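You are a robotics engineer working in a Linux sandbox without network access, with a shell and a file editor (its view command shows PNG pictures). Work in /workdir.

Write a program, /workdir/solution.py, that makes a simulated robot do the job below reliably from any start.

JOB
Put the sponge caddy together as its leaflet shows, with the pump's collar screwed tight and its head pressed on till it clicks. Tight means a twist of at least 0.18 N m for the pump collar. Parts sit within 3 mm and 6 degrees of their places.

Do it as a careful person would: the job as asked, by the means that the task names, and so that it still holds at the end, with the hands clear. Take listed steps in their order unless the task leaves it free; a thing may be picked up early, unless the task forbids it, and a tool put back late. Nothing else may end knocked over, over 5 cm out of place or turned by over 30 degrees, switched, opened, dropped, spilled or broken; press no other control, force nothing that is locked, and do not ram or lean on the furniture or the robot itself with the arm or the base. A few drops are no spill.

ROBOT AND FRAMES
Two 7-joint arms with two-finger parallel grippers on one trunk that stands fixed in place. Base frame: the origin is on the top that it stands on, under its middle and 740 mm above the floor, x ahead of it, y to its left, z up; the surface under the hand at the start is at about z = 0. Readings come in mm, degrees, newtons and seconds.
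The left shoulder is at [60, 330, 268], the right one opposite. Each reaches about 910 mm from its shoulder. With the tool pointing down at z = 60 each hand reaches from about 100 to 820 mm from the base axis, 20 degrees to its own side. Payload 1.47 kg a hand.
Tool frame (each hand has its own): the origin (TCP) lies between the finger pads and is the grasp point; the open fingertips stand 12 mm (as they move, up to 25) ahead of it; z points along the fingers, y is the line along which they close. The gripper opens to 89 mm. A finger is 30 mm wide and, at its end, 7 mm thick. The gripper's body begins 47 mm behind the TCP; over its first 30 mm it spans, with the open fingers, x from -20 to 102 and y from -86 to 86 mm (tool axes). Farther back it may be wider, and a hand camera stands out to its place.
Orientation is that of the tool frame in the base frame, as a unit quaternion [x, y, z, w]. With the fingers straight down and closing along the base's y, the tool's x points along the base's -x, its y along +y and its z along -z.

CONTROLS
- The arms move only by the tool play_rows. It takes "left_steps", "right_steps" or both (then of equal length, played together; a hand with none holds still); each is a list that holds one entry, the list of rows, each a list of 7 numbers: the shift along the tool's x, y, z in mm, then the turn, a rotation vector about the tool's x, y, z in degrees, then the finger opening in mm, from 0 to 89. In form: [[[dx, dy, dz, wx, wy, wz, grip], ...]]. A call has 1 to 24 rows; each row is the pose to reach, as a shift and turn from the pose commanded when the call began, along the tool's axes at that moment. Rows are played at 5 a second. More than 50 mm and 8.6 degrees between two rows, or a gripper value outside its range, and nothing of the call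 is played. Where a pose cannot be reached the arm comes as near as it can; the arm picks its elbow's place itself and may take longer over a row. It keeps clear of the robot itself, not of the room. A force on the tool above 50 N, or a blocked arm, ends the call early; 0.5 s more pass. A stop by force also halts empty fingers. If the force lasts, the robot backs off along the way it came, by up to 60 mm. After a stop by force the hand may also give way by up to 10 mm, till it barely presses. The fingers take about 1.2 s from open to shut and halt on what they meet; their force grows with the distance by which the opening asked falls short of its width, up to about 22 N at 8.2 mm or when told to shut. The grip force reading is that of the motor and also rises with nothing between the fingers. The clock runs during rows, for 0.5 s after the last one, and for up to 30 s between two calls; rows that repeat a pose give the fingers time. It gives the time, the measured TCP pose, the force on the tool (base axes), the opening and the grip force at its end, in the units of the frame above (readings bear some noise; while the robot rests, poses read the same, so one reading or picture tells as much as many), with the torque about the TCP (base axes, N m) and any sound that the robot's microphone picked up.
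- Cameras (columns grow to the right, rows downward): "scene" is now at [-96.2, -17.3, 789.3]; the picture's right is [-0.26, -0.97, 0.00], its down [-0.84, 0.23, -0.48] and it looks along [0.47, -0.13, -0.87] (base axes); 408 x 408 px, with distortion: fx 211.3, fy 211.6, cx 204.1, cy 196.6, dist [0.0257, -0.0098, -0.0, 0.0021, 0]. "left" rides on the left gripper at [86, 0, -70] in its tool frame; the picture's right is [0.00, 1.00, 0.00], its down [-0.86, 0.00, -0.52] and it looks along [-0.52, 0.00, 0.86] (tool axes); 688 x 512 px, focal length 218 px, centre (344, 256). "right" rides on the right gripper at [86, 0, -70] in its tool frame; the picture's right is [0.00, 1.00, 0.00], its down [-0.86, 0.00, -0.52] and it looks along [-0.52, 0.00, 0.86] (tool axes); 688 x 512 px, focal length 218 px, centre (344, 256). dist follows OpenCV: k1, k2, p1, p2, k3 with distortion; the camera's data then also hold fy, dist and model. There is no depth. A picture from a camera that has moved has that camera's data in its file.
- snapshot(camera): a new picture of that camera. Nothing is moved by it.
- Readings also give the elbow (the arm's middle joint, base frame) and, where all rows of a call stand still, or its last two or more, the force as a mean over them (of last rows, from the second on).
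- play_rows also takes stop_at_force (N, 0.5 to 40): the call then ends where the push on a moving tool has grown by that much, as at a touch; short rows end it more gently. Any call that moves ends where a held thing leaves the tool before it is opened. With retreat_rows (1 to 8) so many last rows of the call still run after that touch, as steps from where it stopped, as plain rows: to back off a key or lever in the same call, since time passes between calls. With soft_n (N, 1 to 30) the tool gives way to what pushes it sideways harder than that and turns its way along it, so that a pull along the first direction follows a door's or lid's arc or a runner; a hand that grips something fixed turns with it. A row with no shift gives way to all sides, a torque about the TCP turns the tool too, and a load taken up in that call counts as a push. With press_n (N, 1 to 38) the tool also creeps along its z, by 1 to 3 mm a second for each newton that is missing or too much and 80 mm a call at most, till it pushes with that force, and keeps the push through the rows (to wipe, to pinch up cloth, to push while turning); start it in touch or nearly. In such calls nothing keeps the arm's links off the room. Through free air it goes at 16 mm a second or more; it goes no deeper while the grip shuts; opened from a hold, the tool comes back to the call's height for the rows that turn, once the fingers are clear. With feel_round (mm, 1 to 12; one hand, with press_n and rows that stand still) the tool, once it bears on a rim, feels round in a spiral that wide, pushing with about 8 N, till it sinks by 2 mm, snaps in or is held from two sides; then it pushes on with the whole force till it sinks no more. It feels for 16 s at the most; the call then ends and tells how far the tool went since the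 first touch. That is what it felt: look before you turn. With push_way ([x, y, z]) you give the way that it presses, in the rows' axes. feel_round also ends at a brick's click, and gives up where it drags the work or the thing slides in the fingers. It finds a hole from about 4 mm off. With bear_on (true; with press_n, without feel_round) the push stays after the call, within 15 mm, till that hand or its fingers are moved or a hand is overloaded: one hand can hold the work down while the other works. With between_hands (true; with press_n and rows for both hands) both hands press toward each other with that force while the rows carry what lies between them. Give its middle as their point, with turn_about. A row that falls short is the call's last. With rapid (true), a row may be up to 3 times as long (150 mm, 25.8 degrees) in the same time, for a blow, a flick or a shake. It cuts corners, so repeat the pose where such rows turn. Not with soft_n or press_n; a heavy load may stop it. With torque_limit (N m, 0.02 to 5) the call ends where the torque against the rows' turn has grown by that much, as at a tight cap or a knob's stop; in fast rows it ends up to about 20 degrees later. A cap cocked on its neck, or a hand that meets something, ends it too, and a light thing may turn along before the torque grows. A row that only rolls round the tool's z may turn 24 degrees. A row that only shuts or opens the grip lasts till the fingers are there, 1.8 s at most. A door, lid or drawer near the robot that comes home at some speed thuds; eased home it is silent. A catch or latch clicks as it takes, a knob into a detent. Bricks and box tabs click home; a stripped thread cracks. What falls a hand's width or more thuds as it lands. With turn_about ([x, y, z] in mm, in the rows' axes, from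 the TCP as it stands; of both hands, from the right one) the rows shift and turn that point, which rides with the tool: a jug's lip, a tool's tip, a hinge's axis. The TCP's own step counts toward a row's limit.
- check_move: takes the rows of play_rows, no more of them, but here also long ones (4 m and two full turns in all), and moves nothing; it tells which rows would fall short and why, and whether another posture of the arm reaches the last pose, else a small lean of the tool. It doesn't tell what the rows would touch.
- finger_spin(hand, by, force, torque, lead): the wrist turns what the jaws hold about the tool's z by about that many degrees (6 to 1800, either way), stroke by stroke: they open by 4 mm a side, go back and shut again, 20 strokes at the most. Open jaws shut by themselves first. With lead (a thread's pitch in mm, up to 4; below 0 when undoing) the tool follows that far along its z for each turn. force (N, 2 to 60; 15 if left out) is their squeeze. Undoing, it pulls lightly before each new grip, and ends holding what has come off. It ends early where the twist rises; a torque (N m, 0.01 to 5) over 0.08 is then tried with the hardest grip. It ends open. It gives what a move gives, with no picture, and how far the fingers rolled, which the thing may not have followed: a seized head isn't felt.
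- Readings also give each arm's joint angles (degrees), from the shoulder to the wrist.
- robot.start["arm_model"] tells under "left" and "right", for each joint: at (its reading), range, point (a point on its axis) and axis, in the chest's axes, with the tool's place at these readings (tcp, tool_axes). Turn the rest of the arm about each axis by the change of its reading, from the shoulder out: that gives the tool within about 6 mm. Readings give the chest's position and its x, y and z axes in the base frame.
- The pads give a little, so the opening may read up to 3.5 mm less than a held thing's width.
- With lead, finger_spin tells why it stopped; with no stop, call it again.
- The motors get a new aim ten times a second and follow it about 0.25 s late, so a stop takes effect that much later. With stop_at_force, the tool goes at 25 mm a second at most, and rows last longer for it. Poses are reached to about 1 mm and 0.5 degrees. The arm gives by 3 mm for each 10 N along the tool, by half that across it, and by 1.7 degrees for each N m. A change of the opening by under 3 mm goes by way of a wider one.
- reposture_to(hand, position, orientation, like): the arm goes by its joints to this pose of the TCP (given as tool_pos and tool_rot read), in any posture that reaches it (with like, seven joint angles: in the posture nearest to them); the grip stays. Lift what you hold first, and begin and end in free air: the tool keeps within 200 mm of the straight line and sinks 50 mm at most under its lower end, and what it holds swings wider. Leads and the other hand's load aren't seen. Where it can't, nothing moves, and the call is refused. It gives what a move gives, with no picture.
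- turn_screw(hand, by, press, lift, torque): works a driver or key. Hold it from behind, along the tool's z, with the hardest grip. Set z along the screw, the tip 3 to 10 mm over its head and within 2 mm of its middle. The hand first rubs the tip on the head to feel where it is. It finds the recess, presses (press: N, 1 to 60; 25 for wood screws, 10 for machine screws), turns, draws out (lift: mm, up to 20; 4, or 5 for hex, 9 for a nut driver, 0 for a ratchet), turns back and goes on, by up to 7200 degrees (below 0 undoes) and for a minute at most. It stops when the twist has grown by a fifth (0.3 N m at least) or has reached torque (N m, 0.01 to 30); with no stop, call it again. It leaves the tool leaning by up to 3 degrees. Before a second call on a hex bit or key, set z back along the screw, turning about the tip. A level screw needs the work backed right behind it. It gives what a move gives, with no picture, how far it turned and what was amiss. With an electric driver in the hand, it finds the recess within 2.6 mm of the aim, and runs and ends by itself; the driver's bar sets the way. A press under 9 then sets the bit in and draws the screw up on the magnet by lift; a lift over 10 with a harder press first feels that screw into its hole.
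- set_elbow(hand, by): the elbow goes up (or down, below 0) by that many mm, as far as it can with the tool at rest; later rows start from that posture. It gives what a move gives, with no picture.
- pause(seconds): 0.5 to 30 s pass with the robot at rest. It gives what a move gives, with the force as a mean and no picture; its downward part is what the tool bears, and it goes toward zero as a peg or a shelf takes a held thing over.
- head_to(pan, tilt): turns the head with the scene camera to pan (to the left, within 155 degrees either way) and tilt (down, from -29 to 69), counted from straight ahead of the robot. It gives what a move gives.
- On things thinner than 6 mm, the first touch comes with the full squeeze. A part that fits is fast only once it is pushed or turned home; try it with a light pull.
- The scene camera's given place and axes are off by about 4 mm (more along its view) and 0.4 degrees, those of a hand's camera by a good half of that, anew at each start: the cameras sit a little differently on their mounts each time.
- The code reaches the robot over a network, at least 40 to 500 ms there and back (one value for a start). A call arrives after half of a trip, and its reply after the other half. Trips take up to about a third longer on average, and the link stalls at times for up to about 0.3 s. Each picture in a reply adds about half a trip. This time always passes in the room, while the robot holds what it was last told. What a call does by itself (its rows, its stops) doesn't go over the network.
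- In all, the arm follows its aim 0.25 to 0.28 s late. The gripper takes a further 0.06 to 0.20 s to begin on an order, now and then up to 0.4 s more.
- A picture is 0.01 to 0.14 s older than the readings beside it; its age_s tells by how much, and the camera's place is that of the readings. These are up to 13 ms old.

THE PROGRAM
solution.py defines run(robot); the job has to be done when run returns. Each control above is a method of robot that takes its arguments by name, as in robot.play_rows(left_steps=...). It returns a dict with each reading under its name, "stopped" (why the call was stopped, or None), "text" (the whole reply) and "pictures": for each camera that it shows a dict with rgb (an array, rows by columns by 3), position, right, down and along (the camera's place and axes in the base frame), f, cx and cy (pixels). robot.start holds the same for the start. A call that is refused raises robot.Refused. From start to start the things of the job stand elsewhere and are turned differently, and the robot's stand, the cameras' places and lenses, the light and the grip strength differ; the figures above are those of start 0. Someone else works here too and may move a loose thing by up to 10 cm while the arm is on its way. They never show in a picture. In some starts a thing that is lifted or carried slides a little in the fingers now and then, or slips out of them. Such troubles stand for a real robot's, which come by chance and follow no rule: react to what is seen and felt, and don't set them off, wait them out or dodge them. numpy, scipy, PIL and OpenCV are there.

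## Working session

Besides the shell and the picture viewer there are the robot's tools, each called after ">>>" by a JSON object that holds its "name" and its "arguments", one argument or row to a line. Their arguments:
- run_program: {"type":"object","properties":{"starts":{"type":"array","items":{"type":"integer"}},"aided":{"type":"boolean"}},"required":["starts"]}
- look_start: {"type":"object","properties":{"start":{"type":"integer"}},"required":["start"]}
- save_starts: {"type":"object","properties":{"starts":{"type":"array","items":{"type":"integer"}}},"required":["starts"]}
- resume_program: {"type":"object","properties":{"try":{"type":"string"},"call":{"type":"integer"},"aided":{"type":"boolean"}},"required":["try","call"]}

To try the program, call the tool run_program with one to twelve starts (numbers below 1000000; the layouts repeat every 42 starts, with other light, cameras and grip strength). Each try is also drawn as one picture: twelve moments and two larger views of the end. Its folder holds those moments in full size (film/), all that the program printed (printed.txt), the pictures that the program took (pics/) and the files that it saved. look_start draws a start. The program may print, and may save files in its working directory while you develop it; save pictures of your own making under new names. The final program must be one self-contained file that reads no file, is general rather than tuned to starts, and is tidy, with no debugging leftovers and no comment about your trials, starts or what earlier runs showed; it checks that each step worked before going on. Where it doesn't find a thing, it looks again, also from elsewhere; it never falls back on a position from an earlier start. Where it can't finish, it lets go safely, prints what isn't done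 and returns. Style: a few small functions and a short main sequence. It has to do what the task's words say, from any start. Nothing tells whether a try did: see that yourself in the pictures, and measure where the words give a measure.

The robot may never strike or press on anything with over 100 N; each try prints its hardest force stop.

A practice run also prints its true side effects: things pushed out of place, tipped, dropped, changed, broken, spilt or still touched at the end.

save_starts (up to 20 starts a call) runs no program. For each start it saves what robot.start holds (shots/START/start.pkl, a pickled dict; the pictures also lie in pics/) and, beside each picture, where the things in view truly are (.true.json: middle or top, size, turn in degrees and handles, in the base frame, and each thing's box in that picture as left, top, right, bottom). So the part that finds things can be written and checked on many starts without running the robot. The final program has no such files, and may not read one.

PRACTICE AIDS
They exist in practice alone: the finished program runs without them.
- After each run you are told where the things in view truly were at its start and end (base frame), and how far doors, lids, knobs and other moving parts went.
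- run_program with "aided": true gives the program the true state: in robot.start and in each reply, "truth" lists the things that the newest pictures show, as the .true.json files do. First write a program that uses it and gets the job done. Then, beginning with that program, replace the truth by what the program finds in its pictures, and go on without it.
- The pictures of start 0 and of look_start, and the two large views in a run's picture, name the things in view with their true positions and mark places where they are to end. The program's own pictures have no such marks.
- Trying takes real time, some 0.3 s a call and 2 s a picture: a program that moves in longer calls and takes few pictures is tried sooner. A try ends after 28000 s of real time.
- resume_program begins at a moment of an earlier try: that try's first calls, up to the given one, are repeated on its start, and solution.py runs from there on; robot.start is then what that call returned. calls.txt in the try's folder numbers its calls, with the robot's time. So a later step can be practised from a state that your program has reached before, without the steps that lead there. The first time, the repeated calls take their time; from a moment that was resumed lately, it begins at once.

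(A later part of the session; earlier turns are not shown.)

```bash
cd /workdir/dev; cat s2_vision.py
```

```text
# ---------------------------------------------------------------- pictures

FLAT = np.array([1, 1, 0.01, 0.01, 0.01, 1])  # how a thing that stands on the table can move
PAINTS = {  # warmth, greenness and brightness against the table top, each as (middle, spread)
    "cream": ((0.0, 0.06), (0.01, 0.03), (-0.2, 0.7)), "white": ((-0.03, 0.06), (0.0, 0.03), (0.0, 0.45)),
    "mat": ((-0.35, 0.06), (-0.01, 0.025), (-0.5, 0.5)), "slate": ((-0.33, 0.08), (-0.02, 0.03), (-1.3, 0.4)),
    "black": ((-0.3, 0.14), (-0.02, 0.04), (-1.7, 0.45)), "steel": ((-0.1, 0.08), (-0.01, 0.03), (-0.5, 0.5)),
    "wood": ((0.32, 0.08), (0.03, 0.03), (-0.7, 0.6)), "bristle": ((0.25, 0.12), (0.11, 0.05), (-1.2, 0.5)),
    "amber": ((0.95, 0.25), (0.0, 0.09), (-1.1, 0.6)), "teal": ((-1.0, 0.3), (0.43, 0.14), (-1.2, 0.9)),
    "red": ((0.95, 0.3), (-0.45, 0.2), (-1.1, 0.6))}


def shades(rgb):
    red, green, blue = np.moveaxis(np.log(rgb + np.float32(6)), -1, 0)
    return np.stack([red - blue, green - (red + blue) / 2, (red + green + blue) / 3], -1)


def blurred(image, sigma):
    return cv2.GaussianBlur(image, (0, 0), sigma) if sigma else image


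def stated_pose(picture):
    return pose(picture["position"], rot=tidy(np.column_stack([picture["right"], picture["down"], picture["along"]])))


class Camera:
    """A hand camera: its stated place on the tool, the measured error of that place, and its colour cast."""

    def __init__(self, picture, tool):
        self.mount = inv(tool) @ stated_pose(picture)
        self.error = np.zeros(6)
        seen = shades(picture["rgb"][:420:4, ::4]).reshape(-1, 3)
        self.table_shade = np.median(seen[seen[:, 2] > np.percentile(seen[:, 2], 60)], 0)

    def takes_in(self, tools, points):
        """What share of the points is in the picture and clear of the hand, at each pose of the tool."""
        across, down, depth = np.moveaxis(apply(inv(tools @ self.mount), points), -1, 0)
        lowest = np.minimum(0.05 * depth + 0.6 * np.abs(across), 0.7 * depth)
        return np.mean((np.abs(across) < 1.45 * depth) & (down > -1.1 * depth) & (down < lowest), -1)


class View:
    """One picture of a hand camera."""

    def __init__(self, picture, camera, opening):
        self.camera, self.stated, self.opening = camera, stated_pose(picture), opening
        self.focal, self.centre = float(picture["f"]), np.float32([picture["cx"], picture["cy"]]) - 0.5
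        self.tool = self.stated @ inv(camera.mount)
        self.rgb = np.asarray(picture["rgb"], np.uint8)
        self.size = self.rgb.shape[1::-1]
        self.kept = {}

    @property
    def frame(self):
        return self.stated @ pose(self.camera.error[:3], rot=rotation(self.camera.error[3:]))

    @property
    def eye(self):
        return self.frame[:3, 3]

    def pixels(self, local):
        return local[..., :2] * (self.focal / np.maximum(local[..., 2:], 1)) + self.centre

    def project(self, points):
        return self.pixels(apply(inv(self.frame), points))

    def spots(self, local):
        """The flat index of the pixel that shows each point (camera frame); outside ones fall on the border."""
        pixels = (self.pixels(local) + 0.5).astype(np.int32)
        return pixels[..., 1].clip(0, self.size[1] - 1) * self.size[0] + pixels[..., 0].clip(0, self.size[0] - 1)

    def shows(self, points, cover):
        local = apply(inv(self.frame), points)
        return (local[..., 2] > 10) & (local[..., 2] < cover.take(self.spots(local)))

    def read(self, image, pixels):
        flat = pixels.reshape(len(pixels), -1, 2).astype(np.float32)
        out = cv2.remap(image, flat, None, cv2.INTER_CUBIC, borderMode=cv2.BORDER_REPLICATE)
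        return out.reshape(pixels.shape[:-1] + image.shape[2:])

    @cached_property
    def smooth(self):
        return blurred(self.rgb.astype(np.float32), 0.6)

    @cached_property
    def own_cover(self):
        """How far the camera can see in each pixel before it meets its own hand or the picture's border."""
        depth = np.pad(np.full(np.subtract(self.size, 6)[::-1], 9999, np.float32), 3)
        for box in sum(hand_boxes(self.opening), [])[::-1]:
            local = apply(inv(self.frame) @ self.tool, box.skin(10))
            outline = cv2.convexHull(self.pixels(local[local[:, 2] > 5]).astype(np.int32))
            depth = np.minimum(depth, cv2.fillConvexPoly(np.full_like(depth, 9999), outline, local[:, 2].mean()))
        return cv2.erode(depth, np.ones((3, 3)))

    def cover(self, things):
        """The same with these things in the way as well."""
        depth = np.full(self.size[::-1], 9999, np.float32)
        for thing in things:
            local = apply((inv(self.frame) @ thing.pose).astype("f4"), thing.shape.skin.astype("f4"))
            local = local[local[:, 2] > 10]
            np.minimum.at(depth.reshape(-1), self.spots(local), local[:, 2] + np.float32(5))
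        return np.minimum(cv2.erode(depth, np.ones((3, 3))), self.own_cover)

    def likeness(self, paints):
        """How well each pixel's colour fits one of the paints, from 0 to 1."""
        if paints not in self.kept:
            shade = shades(self.smooth) - self.camera.table_shade
            shade[..., 0] += 0.16 * shade[..., 2]  # shadows are warmer
            misfit = np.min([np.square((shade - model[0]) / model[1]).sum(-1)
                             for model in (np.float32(PAINTS[paint]).T for paint in paints)], 0)
            self.kept[paints] = 1 / (1 + np.square(misfit / 4))
        return self.kept[paints]

    def grain(self, blur):
        """The edge at each pixel as a complex number: its clearness, at twice its direction's angle."""
        if blur not in self.kept:
            image = np.log(self.smooth + 15)
            across, down = (cv2.Sobel(image, cv2.CV_32F, *order) / 8 for order in ((1, 0), (0, 1)))
            edge = np.square(down - 1j * across).sum(-1)
            edge /= np.abs(edge) + 0.004
            self.kept[blur] = (1 + blur / 4) * (blurred(edge.real.copy(), blur) + 1j * blurred(edge.imag.copy(), blur))
        return self.kept[blur]


def rate(shape, frames, looks, slack=0.0):
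    """How well the looks, each a view with its cover, bear out the shape at each pose, from 0 to 1.

    Edges count if they are within about slack mm. Also gives how many views' worth of the shape were seen."""
    total, worth = np.zeros(len(frames)), np.zeros(len(frames))
    for view, cover in looks:
        placed = (inv(view.frame) @ frames).astype("f4")
        middles = apply(placed, shape.middle)[:, 0]
        inside = np.flatnonzero(np.all(np.abs(view.pixels(middles) - view.centre) < view.centre + 40, 1))
        for chosen in np.array_split(inside, len(inside) // 2000 + 1) if len(inside) else ():
            toward = -(middles[chosen, None] @ placed[chosen, :3, :3])[:, 0]
            directions, which = np.unique(np.argmax(toward @ DIRECTIONS.T, 1), return_inverse=True)
            local = apply(placed[chosen], np.array([shape.sketch(direction) for direction in directions])[which])
            blur = min(round(slack * view.focal / np.median(norm(middles[inside]))), 4)
            score, share = rate_sketches(view, cover, local, shape.paints, blur)
            total[chosen] += share * score
            worth[chosen] += share
    return total / (worth + 0.1 * np.sqrt(len(looks))), worth


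def rate_sketches(view, cover, local, paints, blur):
    spots = view.spots(local)
    seen = (local[..., 2] > 10) & (local[..., 2] < cover.take(spots))

    def mean(values, part):
        return np.sum(values * seen[:, part], 1) / (seen[:, part].sum(1) + 1)

    edges, inside, outside = slice(0, EDGES), slice(-2 * PATCHES, -PATCHES), slice(-PATCHES, None)
    along = (view.pixels(local[:, EDGES:2 * EDGES]) - view.pixels(local[:, edges])).view(np.complex64)[..., 0]
    agreement = (view.grain(blur).take(spots[:, edges]) * along.conj() / (along + 1e-6)).real
    likeness = view.likeness(paints).take(spots[:, inside.start:])
    colour = mean(likeness[:, :PATCHES], inside) - 0.5 * mean(likeness[:, PATCHES:], outside)
    return 0.65 * mean(agreement, edges) + 0.35 * colour, seen[:, edges].mean(1)


def improve(shape, frames, looks, spread, axes=np.eye(3)):
    """The best pose near any of these, and its rating. Spread: how far to try along and about the axes."""
    for scale in (1, 0.7, 0.5, 0.3, 0.2, 0.1):
        steps = CHANCE.normal(size=(len(frames), max(30, 300 // len(frames)), 6)) * spread * scale
        steps[:, 0] = 0
        basis = pose(apply(frames, shape.middle), rot=axes)
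        tried = nudged(frames[:, None], steps, basis)
        scores = rate(shape, tried.reshape(-1, 4, 4), looks, 0.5 * scale * min(*spread[:2], 6))[0].reshape(len(frames), -1)
        best = np.argsort(-scores.max(1))[:max(1, len(frames) * 2 // 3)]
        frames = tried[best, scores[best].argmax(1)]
    scores = rate(shape, frames, looks)[0]
    return frames[scores.argmax()], scores.max()


def polish(shape, frame, looks):
    """The best pose on the table within a good part of the shape's size from this one, and its rating."""
    level = spin(UP, yaw_of(frame))
    reach = np.abs(level.T @ frame[:3, :3]) @ shape.size / 5
    for scale in (1, 0.5, 0.2):
        frame, score = improve(shape, frame[None], looks, scale * FLAT * (*reach, 0, 0, 8), level)
    return frame, score


def support(shape, frame, looks):
    """How well the looks bear out all the edges that they should show of the shape at this pose, from 0 to 1."""
    total, count = 0, 20
    for view, cover in looks:
        points, ways = visible_edges(shape, frame, view, cover)
        points, ahead = view.project(apply(frame, points)), view.project(apply(frame, points + ways))
        along, (columns, rows) = (ahead - points) @ (1, 1j), (points + 0.5).astype(int).T
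        total += np.sum(view.grain(0)[rows, columns] * along.conj() / (along + 1e-6)).real
        count += len(points)
    return total / count


def visible_edges(shape, frame, view, cover):
    points, ways = shape.edges(apply(inv(frame), view.eye)[0])
    seen = view.shows(apply(frame, points), cover)
    return points[seen], ways[seen]


def likely_spots(shape, height, looks, area, free):
    """The free points at this height over the area where the views show the shape's first paint among edges."""
    radius = np.clip(np.sort(shape.size)[1] / 2, 15, 35)
    points = lattice(*area, [height])
    total, worth = 0, 0.5
    for view, cover in looks:
        blur = radius * view.focal / max(view.eye[2] - height, 100)
        image = (0.3 + blurred(view.likeness(shape.paints[:1]), blur / 3)) * blurred(np.abs(view.grain(0)), blur)
        seen = view.shows(points, cover)
        total, worth = total + seen * np.sqrt(image.take(view.spots(apply(inv(view.frame), points)))), worth + seen
    merit = (free(points) * total / worth).reshape(len(area[0]), -1)
    peaks = np.flatnonzero(merit == ndimage.maximum_filter(merit, int(radius / 2.5)))
    peaks = peaks[np.argsort(-merit.take(peaks))[:round(110 / np.sqrt(shape.size.max()))]]
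    around = span(15 + 0.6 * radius, 3.2 + radius / 12)
    return (points[peaks, None] + lattice(around, around, [0])).reshape(-1, 3)


def guesses(shape, rest, looks, area, free):
    """The most promising poses in which the shape lies on the table like this, on ground that is free."""
    mark = apply(rest, shape.mark)[0]
    period = shape.period if abs(rest[2, 2]) > 0.99 else 360
    yaws = np.arange(0, period or 1, np.clip(1500 / shape.size.max(), 7.5, 20))
    spots = likely_spots(shape, mark[2], looks, area, free)
    frames = (pose(spots[:, None], yaws) @ shifted(rest, -mark)).reshape(-1, 4, 4)
    frames = frames[free(apply(frames, some(shape.filling, 30))).mean(1) > 0.9]
    frames = frames[np.argsort(-rate(shape, frames, looks, 2 + shape.size.max() / 60)[0])[:600]]
    return frames[np.sort(np.unique(np.round(frames[:, :2] / (0.4, 0.4, 0.4, 15)), axis=0, return_index=True)[1])[:24]]


def edge_offsets(view, points, normals, reach):
    """How far along its normal (pixels) the best picture edge lies from each point, and how clear it is."""
    steps = span(reach + 1, 0.25)
    line = view.project(points)[:, None] + steps[:, None] * normals[:, None]
    aside = 0.8 * normals[:, None, ::-1] * (1, -1)
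    colours = sum(view.read(view.smooth, line + k * aside) for k in (-1, 0, 1)) / 3
    slope = norm(colours[:, 4:] - colours[:, :-4])
    clear = np.tanh(slope / (0.12 * (colours.mean((1, 2))[:, None] + 25)))
    steps = steps[3:-3]
    peak = (slope[:, 1:-1] >= slope[:, :-2]) & (slope[:, 1:-1] > slope[:, 2:])
    merit = peak * clear[:, 1:-1] * np.exp(-0.5 * (steps / (0.7 * reach)) ** 2)
    best, rows = merit.argmax(1), np.arange(len(points))
    before, at, after = (slope[rows, best + k] for k in range(3))
    fraction = np.clip(0.5 * (before - after) / np.minimum(before - 2 * at + after, -1e-6), -0.5, 0.5)
    return steps[best] + 0.25 * fraction, (merit[rows, best] > 0) * clear[rows, best + 1]


def pixel_slopes(view, points, normals, basis):
    """How many pixels each point moves along its normal per step along and about the axes of basis."""
    local = apply(inv(view.frame), points)
    slope = np.column_stack([normals, -np.sum(normals * local[:, :2], 1) / local[:, 2]]) * view.focal / local[:, 2:]
    slope = slope @ view.frame[:3, :3].T @ basis[:3, :3]
    return np.hstack([slope, np.radians(np.cross(apply(inv(basis), points), slope))])


MAT = np.array([355.0, 610.0])


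def find_mat(views):
    """The pose of the work mat's middle, its x axis pointing away from the robot."""
    best = pose((400, 0, 0))
    for reach, step, turns in ((700, 8, span(88, 4)), (420, 2.5, span(3, 0.4))):
        floor, found = lattice(span(reach, step), span(reach, step), [0]), []
        for frame in best @ pose(yaw=turns):
            points, evidence = apply(frame, floor), 0
            for view in views:
                mat, table = (view.likeness((paint,)).take(view.spots(apply(inv(view.frame), points)))
                              for paint in ("mat", "cream"))
                evidence = evidence + view.shows(points, view.own_cover) * (mat - 0.5 * table - 0.1)
            sums = cv2.blur(evidence.reshape(len(span(reach, step)), -1), tuple(np.int32(MAT[::-1] / step) | 1),
                            borderType=cv2.BORDER_CONSTANT)
            found.append((sums.max(), frame @ pose(floor[sums.argmax()])))
        score, best = max(found, key=lambda entry: entry[0])
    if score < 0.1:
        raise Failed("the work mat was not found")
    return best
```

```bash
cd /workdir/dev; cat s3_arm.py s4_scene.py
```

```text
# ---------------------------------------------------------------- arms

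# Balls that cover the links: a joint, then twice a joint's axis and how far to go along it.
LINKS = np.array([(1, 1, 85, 2, 0), (1, 1, 85, 2, 80), (1, 1, 70, 2, 150), (1, 1, 0, 2, 220), (3, 3, 25, 4, 0),
                  (3, 3, -22, 4, 0), (3, 3, -68, 4, 0), (3, 3, -68, 4, 60), (5, 3, -68, 4, -230), (5, 3, 0, 4, -230),
                  (5, 3, 0, 4, -170), (5, 5, -20, 4, -115), (5, 5, -35, 4, -60), (5, 5, -40, 4, 0), (5, 5, 20, 4, 0),
                  (6, 5, 0, 6, -100), (6, 5, 0, 6, -50), (6, 5, 0, 6, 0)])
UPPER_ARM = 4
# Where the search for a posture starts: the elbow's swing and the first two wrist angles.
STANCES = np.array([(0, 0, 60), (35, 0, 60), (-35, 0, 60), (70, 0, 60), (-70, 0, 60), (0, 110, 90), (0, -110, 90)])


class Chain:
    """The joints of one arm. Postures are arrays (..., 7) of joint angles."""

    def __init__(self, start, hand):
        model = start["arm_model"][hand]
        chest = pose(start["chest position"], rot=tidy(np.transpose(start["chest axes"])))
        self.points, self.axes = apply(chest, model["point"]), unit(model["axis"] @ chest[:3, :3].T)
        self.tool = chest @ pose(model["tcp"], rot=tidy(np.transpose(model["tool_axes"])))
        self.zero, self.limits = np.array(model["at"]), np.transpose(model["range"])
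        self.shoulder, self.sense = self.points[1], np.sign(self.axes[0, 2])

    def forward(self, postures):
        """Each joint's point and axis, and the tool's pose."""
        turn, shift = np.eye(3), np.zeros(postures.shape[:-1] + (3,))
        points, axes = [], []
        for point, axis, angle in zip(self.points, self.axes, np.moveaxis(postures - self.zero, -1, 0)):
            points.append(turn @ point + shift)
            turn = turn @ spin(axis, angle)
            axes.append(turn @ axis)
            shift = points[-1] - turn @ point
        return np.stack(points, -2), np.stack(axes, -2), pose(shift, rot=turn) @ self.tool

    def balls(self, postures):
        """The middles of the balls that cover the links, and the tool's pose."""
        points, axes, tool = self.forward(postures)
        joint, first, first_by, second, second_by = LINKS.T
        return points[..., joint, :] + self.sense * (axes[..., first, :] * first_by[:, None]
                                                     + axes[..., second, :] * second_by[:, None]), tool

    def approach(self, postures, goals, rounds=8, free=np.ones(7)):
        """The postures moved to the goals with the least motion of the free joints, and which got there."""
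        for _ in range(rounds):
            points, axes, tool = self.forward(postures)
            turn = goals[:, :3, :3] @ np.swapaxes(tool[:, :3, :3], 1, 2)
            error = np.hstack([(goals - tool)[:, :3, 3] / 500, np.radians(rotvec(turn))])
            slopes = np.concatenate([np.cross(axes, tool[:, None, :3, 3] - points) / 500, axes], 2) * free[:, None]
            damped = np.swapaxes(slopes, 1, 2) @ slopes + 1e-4 * np.eye(6)
            step = np.degrees(slopes @ np.linalg.solve(damped, error[..., None]))[..., 0]
            postures = postures + step * np.minimum(1, 20 / np.abs(step).max(1, keepdims=True).clip(1e-9))
        return postures, norm(error) < 0.002

    def solve(self, goals, stances):
        """A posture for each goal in its stance, and which got there."""
        reach = goals[:, :3, 3] - 200 * goals[:, :3, 2] - self.shoulder
        postures = np.tile([0.0, 0, 0, 120, 0, 0, 0], (len(goals), 1))
        postures[:, [2, 4, 5]] = stances
        postures[:, 0] = self.sense * np.degrees(np.arctan2(reach[:, 1], reach[:, 0])) - stances[:, 0]
        postures[:, 6] = self.sense * yaw_of(inv(self.forward(postures)[2]) @ goals)
        postures, there = self.approach(postures, goals, 16, np.arange(7) != 2)
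        return wrap(postures), there

    def strain(self, postures):
        """How awkward the postures are; without end at or past a joint's limit or with the arm stretched out."""
        slack = np.minimum(postures - self.limits[0], self.limits[1] - postures)
        slack[..., 3] = np.minimum(slack[..., 3] + 3, postures[..., 3] - 25)
        strain = np.abs(postures) @ (0, 0, 1 / 50, 0, 1 / 80, 0, 1 / 600) + 8 / slack.min(-1).clip(1)
        return np.where(slack.min(-1) > 7, strain, np.inf)


class Arm:
    """One arm, its newest readings and what it holds."""

    def __init__(self, robot, name):
        self.robot, self.name, self.chain = robot, name, Chain(robot.start, name)
        self.load, self.opening, self.parked = None, 89.0, False
        self.note(robot.start)
        self.camera = Camera(robot.start["pictures"][name], self.tool)

    def note(self, reply):
        def reading(key):
            return np.array(reply[f"{self.name}_{key}"])

        self.tool = self.aim = pose(reading("tool_pos"), rot=Rotation.from_quat(reading("tool_rot")).as_matrix())
        self.posture, self.width = reading("joint angles"), float(reading("gripper_width"))
        self.force, self.torque = reading("contact_force"), reading("wrist_torque")
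        self.stopped, self.heard, self.text = reply["stopped"], str(reply.get("heard", "")), reply["text"]

    def call(self, control, **arguments):
        before, width = self.tool, self.width
        self.parked = False
        try:
            self.note(getattr(self.robot, control)(**arguments))
        except self.robot.Refused as refusal:
            raise Failed(f"the {self.name} arm refused a move: {refusal}") from None
        if self.load:
            self.load.carry(self.tool @ inv(before))
            if self.width < width / 2 or "left the tool" in str(self.stopped):
                dropped, self.load = self.load, None
                raise Missing(dropped, "slipped out of the fingers")

    def play(self, path, **options):
        """Plays the tool poses as rows; tells whether they ran to their end.

        Rows count from the commanded pose. It cannot be read, so aim estimates it from rows and readings."""
        for first in range(0, len(path), 24):
            part = path[first:first + 24]
            local = inv(self.aim) @ part
            rows = np.column_stack([local[:, :3, 3], rotvec(local[:, :3, :3]), np.full(len(local), self.opening)])
            self.call("play_rows", **{f"{self.name}_steps": [rows.round(3).tolist()]}, **options)
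            if self.stopped:
                return False
            if np.all(np.less(apart(self.tool, part[-1]), (2, 1))):
                self.aim = between(part[-1], self.tool, 0.3)
        return True

    def glide(self, *goals, step=30.0, hold=2, **options):
        """Moves along straight lines through the goals; tells whether nothing stopped it."""
        path = [self.aim]
        for goal in goals:
            distance, angle = apart(path[-1], goal)
            path += list(between(path[-1], goal, np.linspace(0, 1, int(max(distance / step, angle / 8)) + 2)[1:, None]))
        return self.play(np.array(path[1:] + path[-1:] * hold), **options)

    def move(self, *goals, **options):
        """A glide that has to get there."""
        if not self.glide(*goals, **options) or apart(self.tool, goals[-1])[0] > 6:
            raise Failed(f"the {self.name} hand did not get where it should: {self.stopped or 'out of reach'}")

    def ease(self):
        """Gives way to what presses on the tool."""
        for _ in range(4):
            if norm(self.force) > 3.5:
                self.glide(shifted(self.aim, 0.4 * (self.force - 2 * unit(self.force))))

    def swing(self, posture, splits=2):
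        """Goes to a posture with all joints turning evenly."""
        goal = self.chain.forward(posture)[2]
        if np.abs(posture - self.posture).max() < 2:
            return
        try:
            self.call("reposture_to", hand=self.name, position=goal[:3, 3].tolist(), like=posture.tolist(),
                      orientation=Rotation.from_matrix(goal[:3, :3]).as_quat().tolist())
        except Failed as trouble:
            if isinstance(trouble, Missing) or not splits:
                raise
            print("   split", trouble)  # dbg
            for part in ((self.posture + posture) / 2, posture):
                self.swing(part, splits - 1)
        if self.stopped:
            raise Failed(f"the {self.name} arm was stopped: {self.stopped}")

    def grip(self, opening):
        self.opening = float(min(opening, 89))
        self.play(self.aim[None])

    def picture(self):
        return View(self.robot.snapshot(camera=self.name)["pictures"][self.name], self.camera, self.width)


# ---------------------------------------------------------------- what is where

SEEN = 0.38  # the rating from which a thing counts as seen
CELL, CORNER, CELLS = 2.0, np.array([-450.0, -1000.0]), (700, 900)
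FLOOR = lattice(*[low + CELL * (np.arange(count) + 0.5) for low, count in zip(CORNER, CELLS)], [0])
ROOM, COLUMNS = 1, {"left": 2, "right": 4}  # the marks of what is not a thing
# What to keep out of, measured from the work mat's middle: two walls, the next work place and its sloping board.
KEEP_OUT = [Box((402, 9e3), (-9e3, 9e3), (-1, 2000)), Box((-9e3, 9e3), (-9e3, -350), (-1, 2000)),
            Box((-220, 9e3), (500, 9e3), (-1, 200)),
            *[Box((176 + 0.56 * z, 9e3), (366, 9e3), (-1, z + 10)) for z in range(0, 270, 10)]]
WORK_AREA = Box((-400, 330), (-340, 480), (-1, 300))


@dataclass(eq=False)
class Thing:
    name: str
    shape: Shape
    pinches: list = ()
    pose: np.ndarray = None
    fitted: bool = False
    lost: bool = False  # its pose is then where it was last
    moves: int = 0  # how often it has been set down
    number: int = 0
    contents: tuple = ()

    @property
    def bit(self):
        return 1 << self.number

    @property
    def middle(self):
        return apply(self.pose, self.shape.middle)[0]

    @property
    def upright(self):
        return self.pose[2, 2] > 0.99

    @cached_property
    def grips(self):
        return sorted((grip for pinch in self.pinches for grip in pinch.grips(self.shape)), key=lambda grip: grip.cost)

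    def family(self):
        """The thing and all that stands in it."""
        return [self] + [member for thing in self.contents for member in thing.family()]

    def carry(self, move):
        for member in self.family():
            member.pose = move @ member.pose

    def place(self, frame):
        if self.pose is None:
            self.pose = frame
        self.carry(self.shape.twin(frame, self.pose) @ inv(self.pose))


def bits(things):
    return sum({thing.bit for thing in things})


def cells_of(points):
    index = ((points[..., :2] - CORNER) / CELL).astype(np.int32)
    return index[..., 0].clip(0, CELLS[0] - 1) * CELLS[1] + index[..., 1].clip(0, CELLS[1] - 1)


def widened(image, reach):
    """Each cell takes the highest value within about reach mm."""
    steps = round(reach / CELL)
    square = cv2.dilate(image, np.ones((3, 3)), iterations=(steps + 1) // 2)
    return cv2.dilate(square, cv2.getStructuringElement(cv2.MORPH_CROSS, (3, 3)), iterations=steps // 2)


def coded(heights, number):
    """Heights with the number of what they belong to in their last five bits."""
    return (32 * np.ceil(np.maximum(heights, 0) * 2) + number).astype(np.float32)


class Scene:
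    """The places of the things and the errors of the cameras, with one joint measure of doubt."""

    def __init__(self, arms, things, mat):
        self.arms, self.things, self.mat = arms, things, mat
        for number, thing in enumerate(things, 3):
            thing.number = number
        self.members = [arm.camera for arm in arms] + things
        self.forget()
        self.on_mat = apply(inv(mat), FLOOR)
        self.room = coded(np.max([box.z[1] * box.holds(self.on_mat) for box in KEEP_OUT], 0), 0)
        self.room[norm(FLOOR) < 48] = coded(2000, 0)  # the head's mast
        for number, arm in enumerate(arms, 1):
            self.room[norm((FLOOR - arm.chain.shoulder)[:, :2]) < 62] = coded(320, number)

    def forget(self):
        """Doubts the cameras and the places as much as at first."""
        self.doubt = np.diag(np.square([2.5, 2.5, 2.5, 0.3, 0.3, 0.3] * len(self.arms) + [*4 * FLAT] * len(self.things)))

    def known(self, but=()):
        return [thing for thing in self.things if thing.pose is not None and thing not in but]

    def heights(self, things):
        """The coded heights of the room with these things in it."""
        tops = self.room.copy()
        for thing in things:
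            points = apply(thing.pose, thing.shape.skin)
            np.maximum.at(tops, cells_of(points), coded(points[:, 2] + 0.5, thing.number))
        return tops.reshape(CELLS)

    def slots(self, member):
        return 6 * self.members.index(member) + np.arange(6)

    def loosen(self, thing, spread, axes=np.eye(3)):
        """Takes the thing's place as uncertain by spread, along and about the axes."""
        slots, turn = self.slots(thing), np.kron(np.eye(2), axes)
        self.doubt[slots], self.doubt[:, slots] = 0, 0
        self.doubt[np.ix_(slots, slots)] = turn @ np.diag(np.square(spread)) @ turn.T

    def looks(self, thing, views):
        return [(view, view.cover(self.known([thing]))) for view in views]

    def search(self, thing, views, rests, least=SEEN):
        """Looks all over the table for the thing, lying in one of these ways; tells whether it was found."""
        others, points = self.known(thing.family()), FLOOR[WORK_AREA.holds(self.on_mat)]
        looks = [(view, view.cover(others)) for view in views]
        area = [np.arange(low, high, 5) for low, high in zip(points.min(0)[:2], points.max(0)[:2])]
        taken = cv2.erode(widened(self.heights(others), 10), np.ones((7, 7))).ravel() > 0
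        free = ~taken & WORK_AREA.holds(self.on_mat)
        starts = [guesses(thing.shape, rest, looks, area, lambda spots: free[cells_of(spots)]) for rest in rests]
        found = [polish(thing.shape, improve(thing.shape, frames, looks, 3 * FLAT)[0], looks)
                 for frames in starts if len(frames)]
        frame, score = max(found, key=lambda entry: entry[1], default=(None, 0))
        print("search", thing.name, round(score, 2), frame is None or frame[:3, 2:].T.round(1).tolist())  # dbg
        if score < least:
            return False
        thing.place(max(frame, frame @ pose(yaw=180), key=lambda option: support(thing.shape, option, looks)))
        self.loosen(thing, 4 * FLAT)
        return True

    def track(self, thing, views, spread, axes=np.eye(3)):
        """Measures the thing where it is, give or take spread; false if the views show that it is not there."""
        looks = self.looks(thing, views)
        (unmoved,), (worth,) = rate(thing.shape, thing.pose[None], looks)
        print("  track", thing.name, f"worth {worth:.2f} unmoved {unmoved:.2f}", end=" ")  # dbg
        if worth < 0.15:
            print()  # dbg
            return True
        frame, score = improve(thing.shape, thing.pose[None], looks, spread, axes)
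        print(f"best {score:.2f}", end=" ")  # dbg
        if score < 1.1 * SEEN * worth / (worth + 0.1):
            print()  # dbg
            return False
        before = thing.pose  # dbg
        if score > unmoved + 0.05:
            thing.place(frame)
        self.loosen(thing, spread / 2, axes)
        self.measure(views, [thing])
        print(((thing.middle - apply(before, thing.shape.middle)[0]) @ axes).round(1), (rotvec(thing.pose[:3, :3] @ before[:3, :3].T) @ axes).round(1))  # dbg
        return True

    def measure(self, views, things):
        """Fits the things' edges to the views, and the cameras' errors with them."""
        edges = [(thing, view, *visible_edges(thing.shape, thing.pose, view, cover))
                 for thing in things for view, cover in self.looks(thing, views)]
        before, moved = inv(self.doubt), np.zeros(len(self.doubt))
        for reach in (3, 2.5, 2, 1.5, 1.5):
            certainty, pull = before.copy(), -before @ moved
            for thing, view, points, ways in (entry for entry in edges if len(entry[2]) > 10):
                slopes, offsets, weights = edge_misfit(thing, view, points, ways, reach)
                slots = np.append(self.slots(thing), self.slots(view.camera))
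                certainty[np.ix_(slots, slots)] += slopes.T @ (slopes * weights[:, None])
                pull[slots] += slopes.T @ (weights * offsets)
            steps = np.linalg.solve(certainty, pull)
            moved += steps
            for arm in self.arms:
                arm.camera.error += steps[self.slots(arm.camera)]
            for thing, frame in [(thing, nudged(thing.pose, steps[self.slots(thing)], pose(thing.middle)))
                                 for thing in self.known() if thing in things or not thing.fitted]:
                thing.place(frame)
        self.doubt = inv(certainty)


def edge_misfit(thing, view, points, ways, reach):
    """How the edge points move with the thing and with the camera, how far off they are, and their weights."""
    points, ahead = apply(thing.pose, points), apply(thing.pose, points + ways)
    normals = unit((view.project(ahead) - view.project(points))[:, ::-1] * (1, -1))
    offsets, clearness = edge_offsets(view, points, normals, reach)
    weights = np.square(clearness / (1 + np.square(offsets / (0.3 * reach))))
    slopes = np.hstack([pixel_slopes(view, points, normals, pose(thing.middle)),
                        -pixel_slopes(view, points, normals, view.frame)])
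    return slopes, offsets, 8 * weights / np.sqrt(1 + weights.sum() / 10)
```

```bash
cd /workdir/dev; cat s5_plan.py s6_cell.py
```

```text
# ---------------------------------------------------------------- planning

BACK_OFF = 70  # how far the open hand stands back from a grip to look at it
IN_THE_WAY = 2.5  # the cost of having to set a thing aside
PLAY = 12  # how much wider than a thing the fingers open


@dataclass
class Grip:
    tool: np.ndarray  # in the thing's frame
    width: float
    cost: float
    firm: bool  # whether the thing can be fitted with it, or only set down

    @property
    def opening(self):
        return min(self.width + PLAY, 89)


@dataclass
class Pinch:
    """A place where a shape can be gripped, with the fingertips going past its centre by one of the bites."""
    centre: tuple
    closing: tuple
    width: float
    bites: tuple
    cost: float = 0
    firm: bool = True
    about: tuple = None  # the axis to tilt the hand about, if not the closing line
    lean: float = 0  # the best tilt

    def grips(self, shape):
        for tilt, rank, sense in lattice(span(165, 15), range(len(self.bites)), (1,) if shape.period < 360 else (1, -1)):
            turn = spin(self.about or self.closing, tilt)
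            across, ahead = sense * turn @ self.closing, turn @ -UP
            place = self.centre - ahead * (fingertip(self.width) - self.bites[int(rank)])
            tool = pose(place, rot=np.column_stack([np.cross(across, ahead), across, ahead]))
            points = apply(inv(tool @ pose([(0, 0, -back) for back in (0, 20, 40)])), shape.hull)
            if not any(box.holds(points).any() for box in sum(hand_boxes(self.width + 1.5), [CAMERA_BOX])):
                yield Grip(tool, self.width, self.cost + abs(abs(tilt) - self.lean) / 30 + 0.6 * rank, self.firm)


@cache
def hand_points(opening):
    """Points on the fingers and points on the rest of the hand."""
    fingers, rest = hand_boxes(opening)
    return np.vstack([box.skin(5) for box in fingers]), np.vstack([box.skin(18) for box in rest + [CAMERA_BOX]])


def merged(marks):
    return np.bitwise_or.reduce(marks, -1)


class Terrain:
    """A height map of all that a move can meet. Its checks give the marks of what is in the way, as bits."""

    def __init__(self, scene, without=(), margin=10):
        held = [member for arm in scene.arms if arm.load for member in arm.load.family()]
        tops = scene.heights(scene.known(held + list(without)))
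        self.axes, self.margin = scene.mat[:3, :3], margin
        self.maps = {reach: widened(tops, reach).astype(np.int32) for reach in {2, 10, margin, 46 + margin}}

    def meets(self, points, reach, below):
        tops = self.maps[reach].take(cells_of(points))
        return merged((points[..., 2] - below < tops // 32 / 2) << tops % 32)

    def meets_hand(self, tools, opening, near=True):
        fingers, rest = (apply(tools, points) for points in hand_points(round(opening)))
        if near:
            return self.meets(fingers, 2, 0.4) | self.meets(rest, self.margin, 3)
        return self.meets(fingers, 10, 8) | self.meets(rest, 10, 5)

    def meets_arm(self, arm, postures, others):
        """What the links meet; the other arm, as the balls others, counts as part of the room."""
        balls = arm.chain.balls(postures)[0]
        upper, lower = (self.meets(part, 46 + self.margin, 42 + self.margin) for part in np.split(balls, [UPPER_ARM], -2))
        return upper & ~COLUMNS[arm.name] | lower | ROOM * (norm(balls[..., None, :] - others).min((-1, -2)) < 110)


@dataclass
class Way:
    """How one arm gets along a line of tool poses, the first of which is where it does its work."""
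    arm: Arm
    tools: np.ndarray
    postures: np.ndarray
    cost: float
    blockers: int
    choice: int


class Planner:
    """Finds postures and routes for the table as it is now; idle tells each arm where the other one will be.

    Things with the marks movable may be in the way, at a cost. The more restless, the more it leaves to chance."""

    def __init__(self, terrain, idle, movable=0, restless=0.0):
        self.terrain, self.idle, self.movable, self.restless = terrain, idle, movable, restless

    def ways(self, arm, lines, blockers):
        """The ways along those lines of tool poses that have one, best first."""
        wrists = norm(lines[:, 0, :3, 3] - 250 * lines[:, 0, :3, 2] - arm.chain.shoulder)
        choices = np.flatnonzero((blockers & ~self.movable == 0) & (wrists < 730))
        found = []
        for stances in (STANCES[:1], STANCES[1:]):
            if len(choices) and min([way.cost for way in found], default=9) > 1:
                found += self.solved(arm, lines, np.repeat(choices, len(stances)), np.tile(stances, (len(choices), 1)),
                                     blockers)
        return sorted(found, key=lambda way: way.cost)

    def solved(self, arm, lines, choices, stances, blockers):
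        first, there = arm.chain.solve(lines[choices, 0], stances)
        sound = there & np.isfinite(arm.chain.strain(first))
        choices = choices[sound]
        if not sound.any():
            return []
        postures, costs = [first[sound]], CHANCE.exponential(self.restless, len(choices))
        for goals in np.swapaxes(lines[choices, 1:], 0, 1):
            moved, there = arm.chain.approach(postures[-1], goals, 5)
            postures.append(moved)
            costs[~there] = np.inf
        postures = np.stack(postures, 1)
        costs += arm.chain.strain(postures).max(1)
        met = merged(self.terrain.meets_arm(arm, postures, self.idle[arm])) | blockers[choices]
        return [Way(arm, lines[choice], row, cost + IN_THE_WAY * int(marks).bit_count(), int(marks), choice)
                for choice, row, cost, marks in zip(choices, postures, costs, met)
                if cost < np.inf and not marks & ~self.movable]

    def free_ways(self, arm, lines, opening):
        """Ways for an empty hand that keeps well clear of everything."""
        return self.ways(arm, lines, merged(self.terrain.meets_hand(lines, opening, near=False)))

    def grip_ways(self, arm, grip, frames, shifts, blockers=0):
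        """Ways to hold a thing at one of the frames: the grip, two poses behind it, and the grip shifted."""
        tools = frames @ grip.tool
        upper = (tools[:, 2, 2] < 0.1) & (tools[:, 2, 3] > 12 + 50 * np.abs(tools[:, 2, 1]))
        tools, blockers = tools[upper, None], np.broadcast_to(blockers, len(frames))[upper]
        if not upper.any():
            return []
        backs = tools @ pose([(0, 0, -BACK_OFF / 2), (0, 0, -BACK_OFF)])
        lines = np.concatenate([tools, backs, shifted(tools, shifts)], 1)
        return self.ways(arm, lines, merged(self.terrain.meets_hand(lines, grip.opening)) | blockers)

    def clear(self, arm, start, end, cargo, grace=0):
        """Whether the arm can swing between two postures, with the points cargo riding on the tool.

        An arm that starts closer to something than it should has grace steps to get away from it."""
        postures = np.linspace(start, end, int(np.abs(end - start).max() / 1.2) + 2)
        tools, terrain = arm.chain.forward(postures)[2], self.terrain
        links = terrain.meets_arm(arm, postures, self.idle[arm])
        links[:grace] &= ~(links[0] & ROOM)
        close, wide = apply(tools[:grace], cargo), apply(tools[grace:], cargo)
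        return not any(marks.any() for marks in (
            links, terrain.meets_hand(tools[:grace], arm.width), terrain.meets(close, 2, 10),
            terrain.meets_hand(tools[grace:], arm.width, near=False), terrain.meets(wide, 10, 10)))

    def raised(self, arm, posture):
        """The posture, then those that it becomes as the tool rises, with the tool's height in each."""
        found, tool = [], arm.chain.forward(posture)[2]
        for rise in np.arange(0, max(460 - tool[2, 3], 1), 15):
            (posture,), (there,) = arm.chain.approach(posture[None], shifted(tool, rise * UP)[None], 3)
            if rise and (not there or np.isinf(arm.chain.strain(posture))
                         or self.terrain.meets_arm(arm, posture, self.idle[arm]) & ROOM):
                break
            found.append((tool[2, 3] + rise, posture))
        return found

    def vias(self, arm, first, last):
        """Postures to try on a detour: away from the side wall, upright halfway, and then ever farther afield."""
        for posture in (first, last):
            goals = shifted(arm.chain.forward(posture)[2], lattice((0, -50, 50), (60, 120), (0, -60)) @ self.terrain.axes.T)
            yield from arm.chain.approach(np.tile(posture, (len(goals), 1)), goals)[0]
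        turn, roll = (first[0] + first[2] + last[0] + last[2]) / 2, (first[6] + last[6]) / 2
        for swing, lean, bend in lattice((0, -40, 40), (0, -25), (60, 100)):
            yield np.array([turn - swing, lean, swing, bend, 0, 180 - bend - lean, roll])
        for spread in np.linspace(8, 40, 500):
            yield first + (last - first) * np.clip(CHANCE.uniform(-0.5, 1.5), 0, 1) + spread * CHANCE.normal(size=7)

    def route(self, arm, goal, cargo):
        """The postures to swing through, from straight above the arm to straight above the goal, kept low."""
        ups, downs = self.raised(arm, arm.posture), self.raised(arm, goal)
        for height in np.arange(min(ups[0][0], downs[0][0], 470), 480, 15):
            ends = [next((posture for z, posture in side if z >= height - 7), side[-1][1]) for side in (ups, downs)]
            if self.clear(arm, *ends, cargo):
                return ends
        trees = [[[end]] for end in ends]
        for via in (via for via in self.vias(arm, *ends) if np.isfinite(arm.chain.strain(via))):
            for tree in trees:
                paths = [tree[0]] + sorted(tree[1:], key=lambda path: norm(path[-1] - via))[:2]
                path = next((path for path in paths if self.clear(arm, path[-1], via, cargo, 10 * (len(path) == 1))), None)
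                tree += [path + [via]] if path else []
            if trees[0][-1][-1] is trees[1][-1][-1]:
                return trees[0][-1] + trees[1][-1][-2::-1]
        raise Failed(f"there is no free route for the {arm.name} arm")


# ---------------------------------------------------------------- moving and looking

STATIONS = [(-20, 250, 90), (-20, 130, -90), (-20, -60, 90), (-20, -170, -90)]  # x, y and yaw over the mat
X, Y = (1, 0, 0), (0, 1, 0)


def make_things():
    """All things on the table, those that are easiest to tell first."""
    return {thing.name: thing for thing in [
        Thing("flask", FLASK, [Pinch((0, 0, 72), Y, 52, (12,))]),
        Thing("pot", POT, [Pinch((0, 0, 38), Y, 52, (9, 4)), Pinch((0, 0, 24), Y, 52, (12, 4), 1, False)]),
        Thing("rail block", RAIL_BLOCK),
        Thing("rail", RAIL, [Pinch((0, 0, 135), Y, 14, (12, 6), about=X, lean=30)]),
        Thing("pump stand", PUMP_STAND),
        Thing("pump", PUMP, [Pinch((0, 0, 104), Y, 16, (9, 5, 1))]),
        Thing("base", BASE, [*[Pinch((0, y, 42), Y, 14.5, (15, 9)) for y in (-43.25, 43.25)],
                             *[Pinch((x, 0, 42), X, 5.8, (6,), 1) for x in (-46.1, 46.1)]]),
        Thing("divider", DIVIDER, [Pinch((0, 0, 40), X, 4, (12, 5)), Pinch((0, 0, 43), Y, 80, (-4, -6), 2)]),
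        Thing("divider block", DIVIDER_BLOCK),
        Thing("tray", TRAY),
        Thing("leaflet", LEAFLET),
        Thing("brush", BRUSH, [Pinch((0, 0, 67), Y, 31, (18, 12, 4))]),
        Thing("pan", PAN, [Pinch((0, -49.5, 10), X, 14, (8, 3, 0.8)),
                           *[Pinch((x, y, 8), X, 3, (3,), 2, False) for x in (-37, 37) for y in (-10, 30)],
                           Pinch((0, 55, 8), Y, 3, (3,), 2, False)]),
        Thing("grid", GRID, [Pinch((0, 0, 22), X, 10, (15, 7)), Pinch((0, 0, 22), Y, 22, (15, 7), 0.5),
                             Pinch((0, 0, 1.5), Y, 70, (10, 0), 2, False)]),
        Thing("collar", COLLAR, [Pinch((0, 0, 10), Y, 34, (8, 2, -4))]),
        Thing("head", HEAD, [Pinch((0, 0, 17), Y, 26.4, (15, 8, 2)), Pinch((13.6, 0, 17), X, 53.7, (8, 2), 2, False)])]}


HOLDERS = {"rail": ("rail block", 4), "pump": ("pump stand", 10), "divider": ("divider block", 5)}  # and how high


def whole_arm(arm, posture):
    """Balls that cover the arm and its hand."""
    balls, tool = arm.chain.balls(posture)
    return np.vstack([balls, apply(tool, [(0, 45, -70), (0, -45, -70), (70, 0, -75), (0, 0, -10)])])


class Cell:
    """The robot at its table."""

    def __init__(self, robot):
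        self.arms = self.left, self.right = [Arm(robot, name) for name in ("left", "right")]
        self.things, self.setbacks = make_things(), 0
        views = [View(robot.start["pictures"][arm.name], arm.camera, arm.width) for arm in self.arms]
        self.scene = Scene(self.arms, list(self.things.values()), find_mat(views))
        self.parking = {arm: self.parking_posture(arm) for arm in self.arms}

    def other(self, arm):
        return self.right if arm is self.left else self.left

    def parking_posture(self, arm):
        """A posture high up and as far to the arm's own side as the walls allow."""
        yaws = -arm.chain.sense * np.arange(50, -31, -10)
        tools = pose(arm.chain.shoulder + spin(UP, yaws) @ (290, 0, 270), rot=downward(yaws))
        ways = Planner(Terrain(self.scene), {arm: np.full((1, 3), 9e3)}).free_ways(arm, tools[:, None], 89)
        if not ways:
            raise Failed(f"there is no room to park the {arm.name} arm")
        return min(ways, key=lambda way: way.choice + 5 * way.cost).postures[0]

    def terrain(self, without=()):
        """The table's heights; after setbacks, the hand and the arm may go closer to things."""
        return Terrain(self.scene, without, (10, 6, 4, 2)[min(self.setbacks, 3)])

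    def planner(self, without=(), movable=()):
        idle = {self.other(arm): whole_arm(arm, self.parking[arm]) for arm in self.arms}
        return Planner(self.terrain(without), idle, bits(movable), 0.3 * self.setbacks)

    def park(self, arm):
        if not arm.parked:
            self.travel(arm, self.parking[arm], alone=False)
            arm.parked = True

    def travel(self, arm, goal, alone=True):
        """Takes the arm up, across and down to a posture, after parking the other one."""
        other = self.other(arm)
        if alone:
            self.park(other)
        cargo = apply(inv(arm.tool) @ arm.load.pose, arm.load.shape.hull) if arm.load else NOWHERE
        route = Planner(self.terrain(), {arm: whole_arm(other, other.posture)}).route(arm, goal, cargo)
        rise = (arm.chain.forward(route[0])[2] - arm.chain.forward(arm.posture)[2])[2, 3]
        if rise > 1:
            arm.move(shifted(arm.tool, rise * UP), step=15 if arm.load else 30, hold=0)
        for posture in route[1:]:
            arm.swing(posture)
        arm.move(arm.chain.forward(goal)[2])

    def views_from(self, place, yaws):
        """Two pictures side by side, with the hand above a place and its camera toward one of the yaws."""
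        shifts = np.array(sorted(lattice(span(90, 30), span(90, 30), [0, 60]), key=norm))[:, None]
        lines = pose(place + shifts, rot=downward(yaws)).reshape(-1, 1, 4, 4) @ pose([(0, -40, 0), (0, 40, 0)])
        planner = self.planner()
        ways = [way for arm in self.arms if not arm.load for way in planner.free_ways(arm, lines, 89)]
        for way in sorted(ways, key=lambda way: way.cost + norm(shifts[way.choice // len(yaws), 0]) / 60
                          + 0.7 * way.arm.parked)[:20:4]:
            try:
                self.travel(way.arm, way.postures[0])
                if way.arm.opening < 89:
                    way.arm.grip(89)
                first = way.arm.picture()
                way.arm.move(way.tools[1])
                return [first, way.arm.picture()]
            except Failed as trouble:
                print(trouble)
        return []

    def survey(self, turn=0):
        """Pictures of the whole work area."""
        mat = self.scene.mat
        return [view for x, y, yaw in STATIONS
                for view in self.views_from(apply(mat, (x, y, 305))[0], np.array([yaw_of(mat) + yaw + turn]))]

    def take_stock(self):
        """Finds every thing, and measures the cameras' errors on the way."""
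        views = []
        for turn in (0, 180, 90):
            views += self.survey(turn)
            for thing in self.things.values():
                if thing.pose is None and self.discover(thing, views) and thing.pinches:
                    self.scene.measure(views, [thing])
            if all(thing.pose is not None for thing in self.things.values() if thing.pinches):
                break
        self.scene.forget()
        self.scene.measure(views, [thing for thing in self.scene.known() if thing.shape not in (LEAFLET, TRAY)])

    def discover(self, thing, views):
        """Looks for a thing in its holder or standing on the table; tells whether it was found."""
        for part, (holder, height) in HOLDERS.items():
            part, holder = self.things[part], self.things[holder]
            if thing is part and holder.pose is not None:
                part.pose = shifted(holder.pose, height * UP)
            elif thing is holder and part.pose is not None:
                holder.pose = shifted(part.pose, -height * UP)
            elif thing is part:
                return self.scene.search(part, views, [pose(height * UP)])
        if thing.shape is LEAFLET:
            return self.scene.search(thing, views, LEAFLET.rests[1:], 0)
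        return thing.pose is not None or self.scene.search(thing, views, thing.shape.rests[:1])

    def find(self, thing):
        """Looks for a thing that is not where it was, however it lies: round about there, then everywhere."""
        place, views = np.append(thing.middle[:2], 240), []
        for looking in ([lambda: self.views_from(place, np.arange(0, 360, 30))] * 1 + [self.survey]):
            views += looking()
            if self.scene.search(thing, views, thing.shape.rests) and self.scene.track(thing, views, 3 * FLAT):
                thing.lost = False
                return
        raise Failed(f"the {thing.name} was not found")
```

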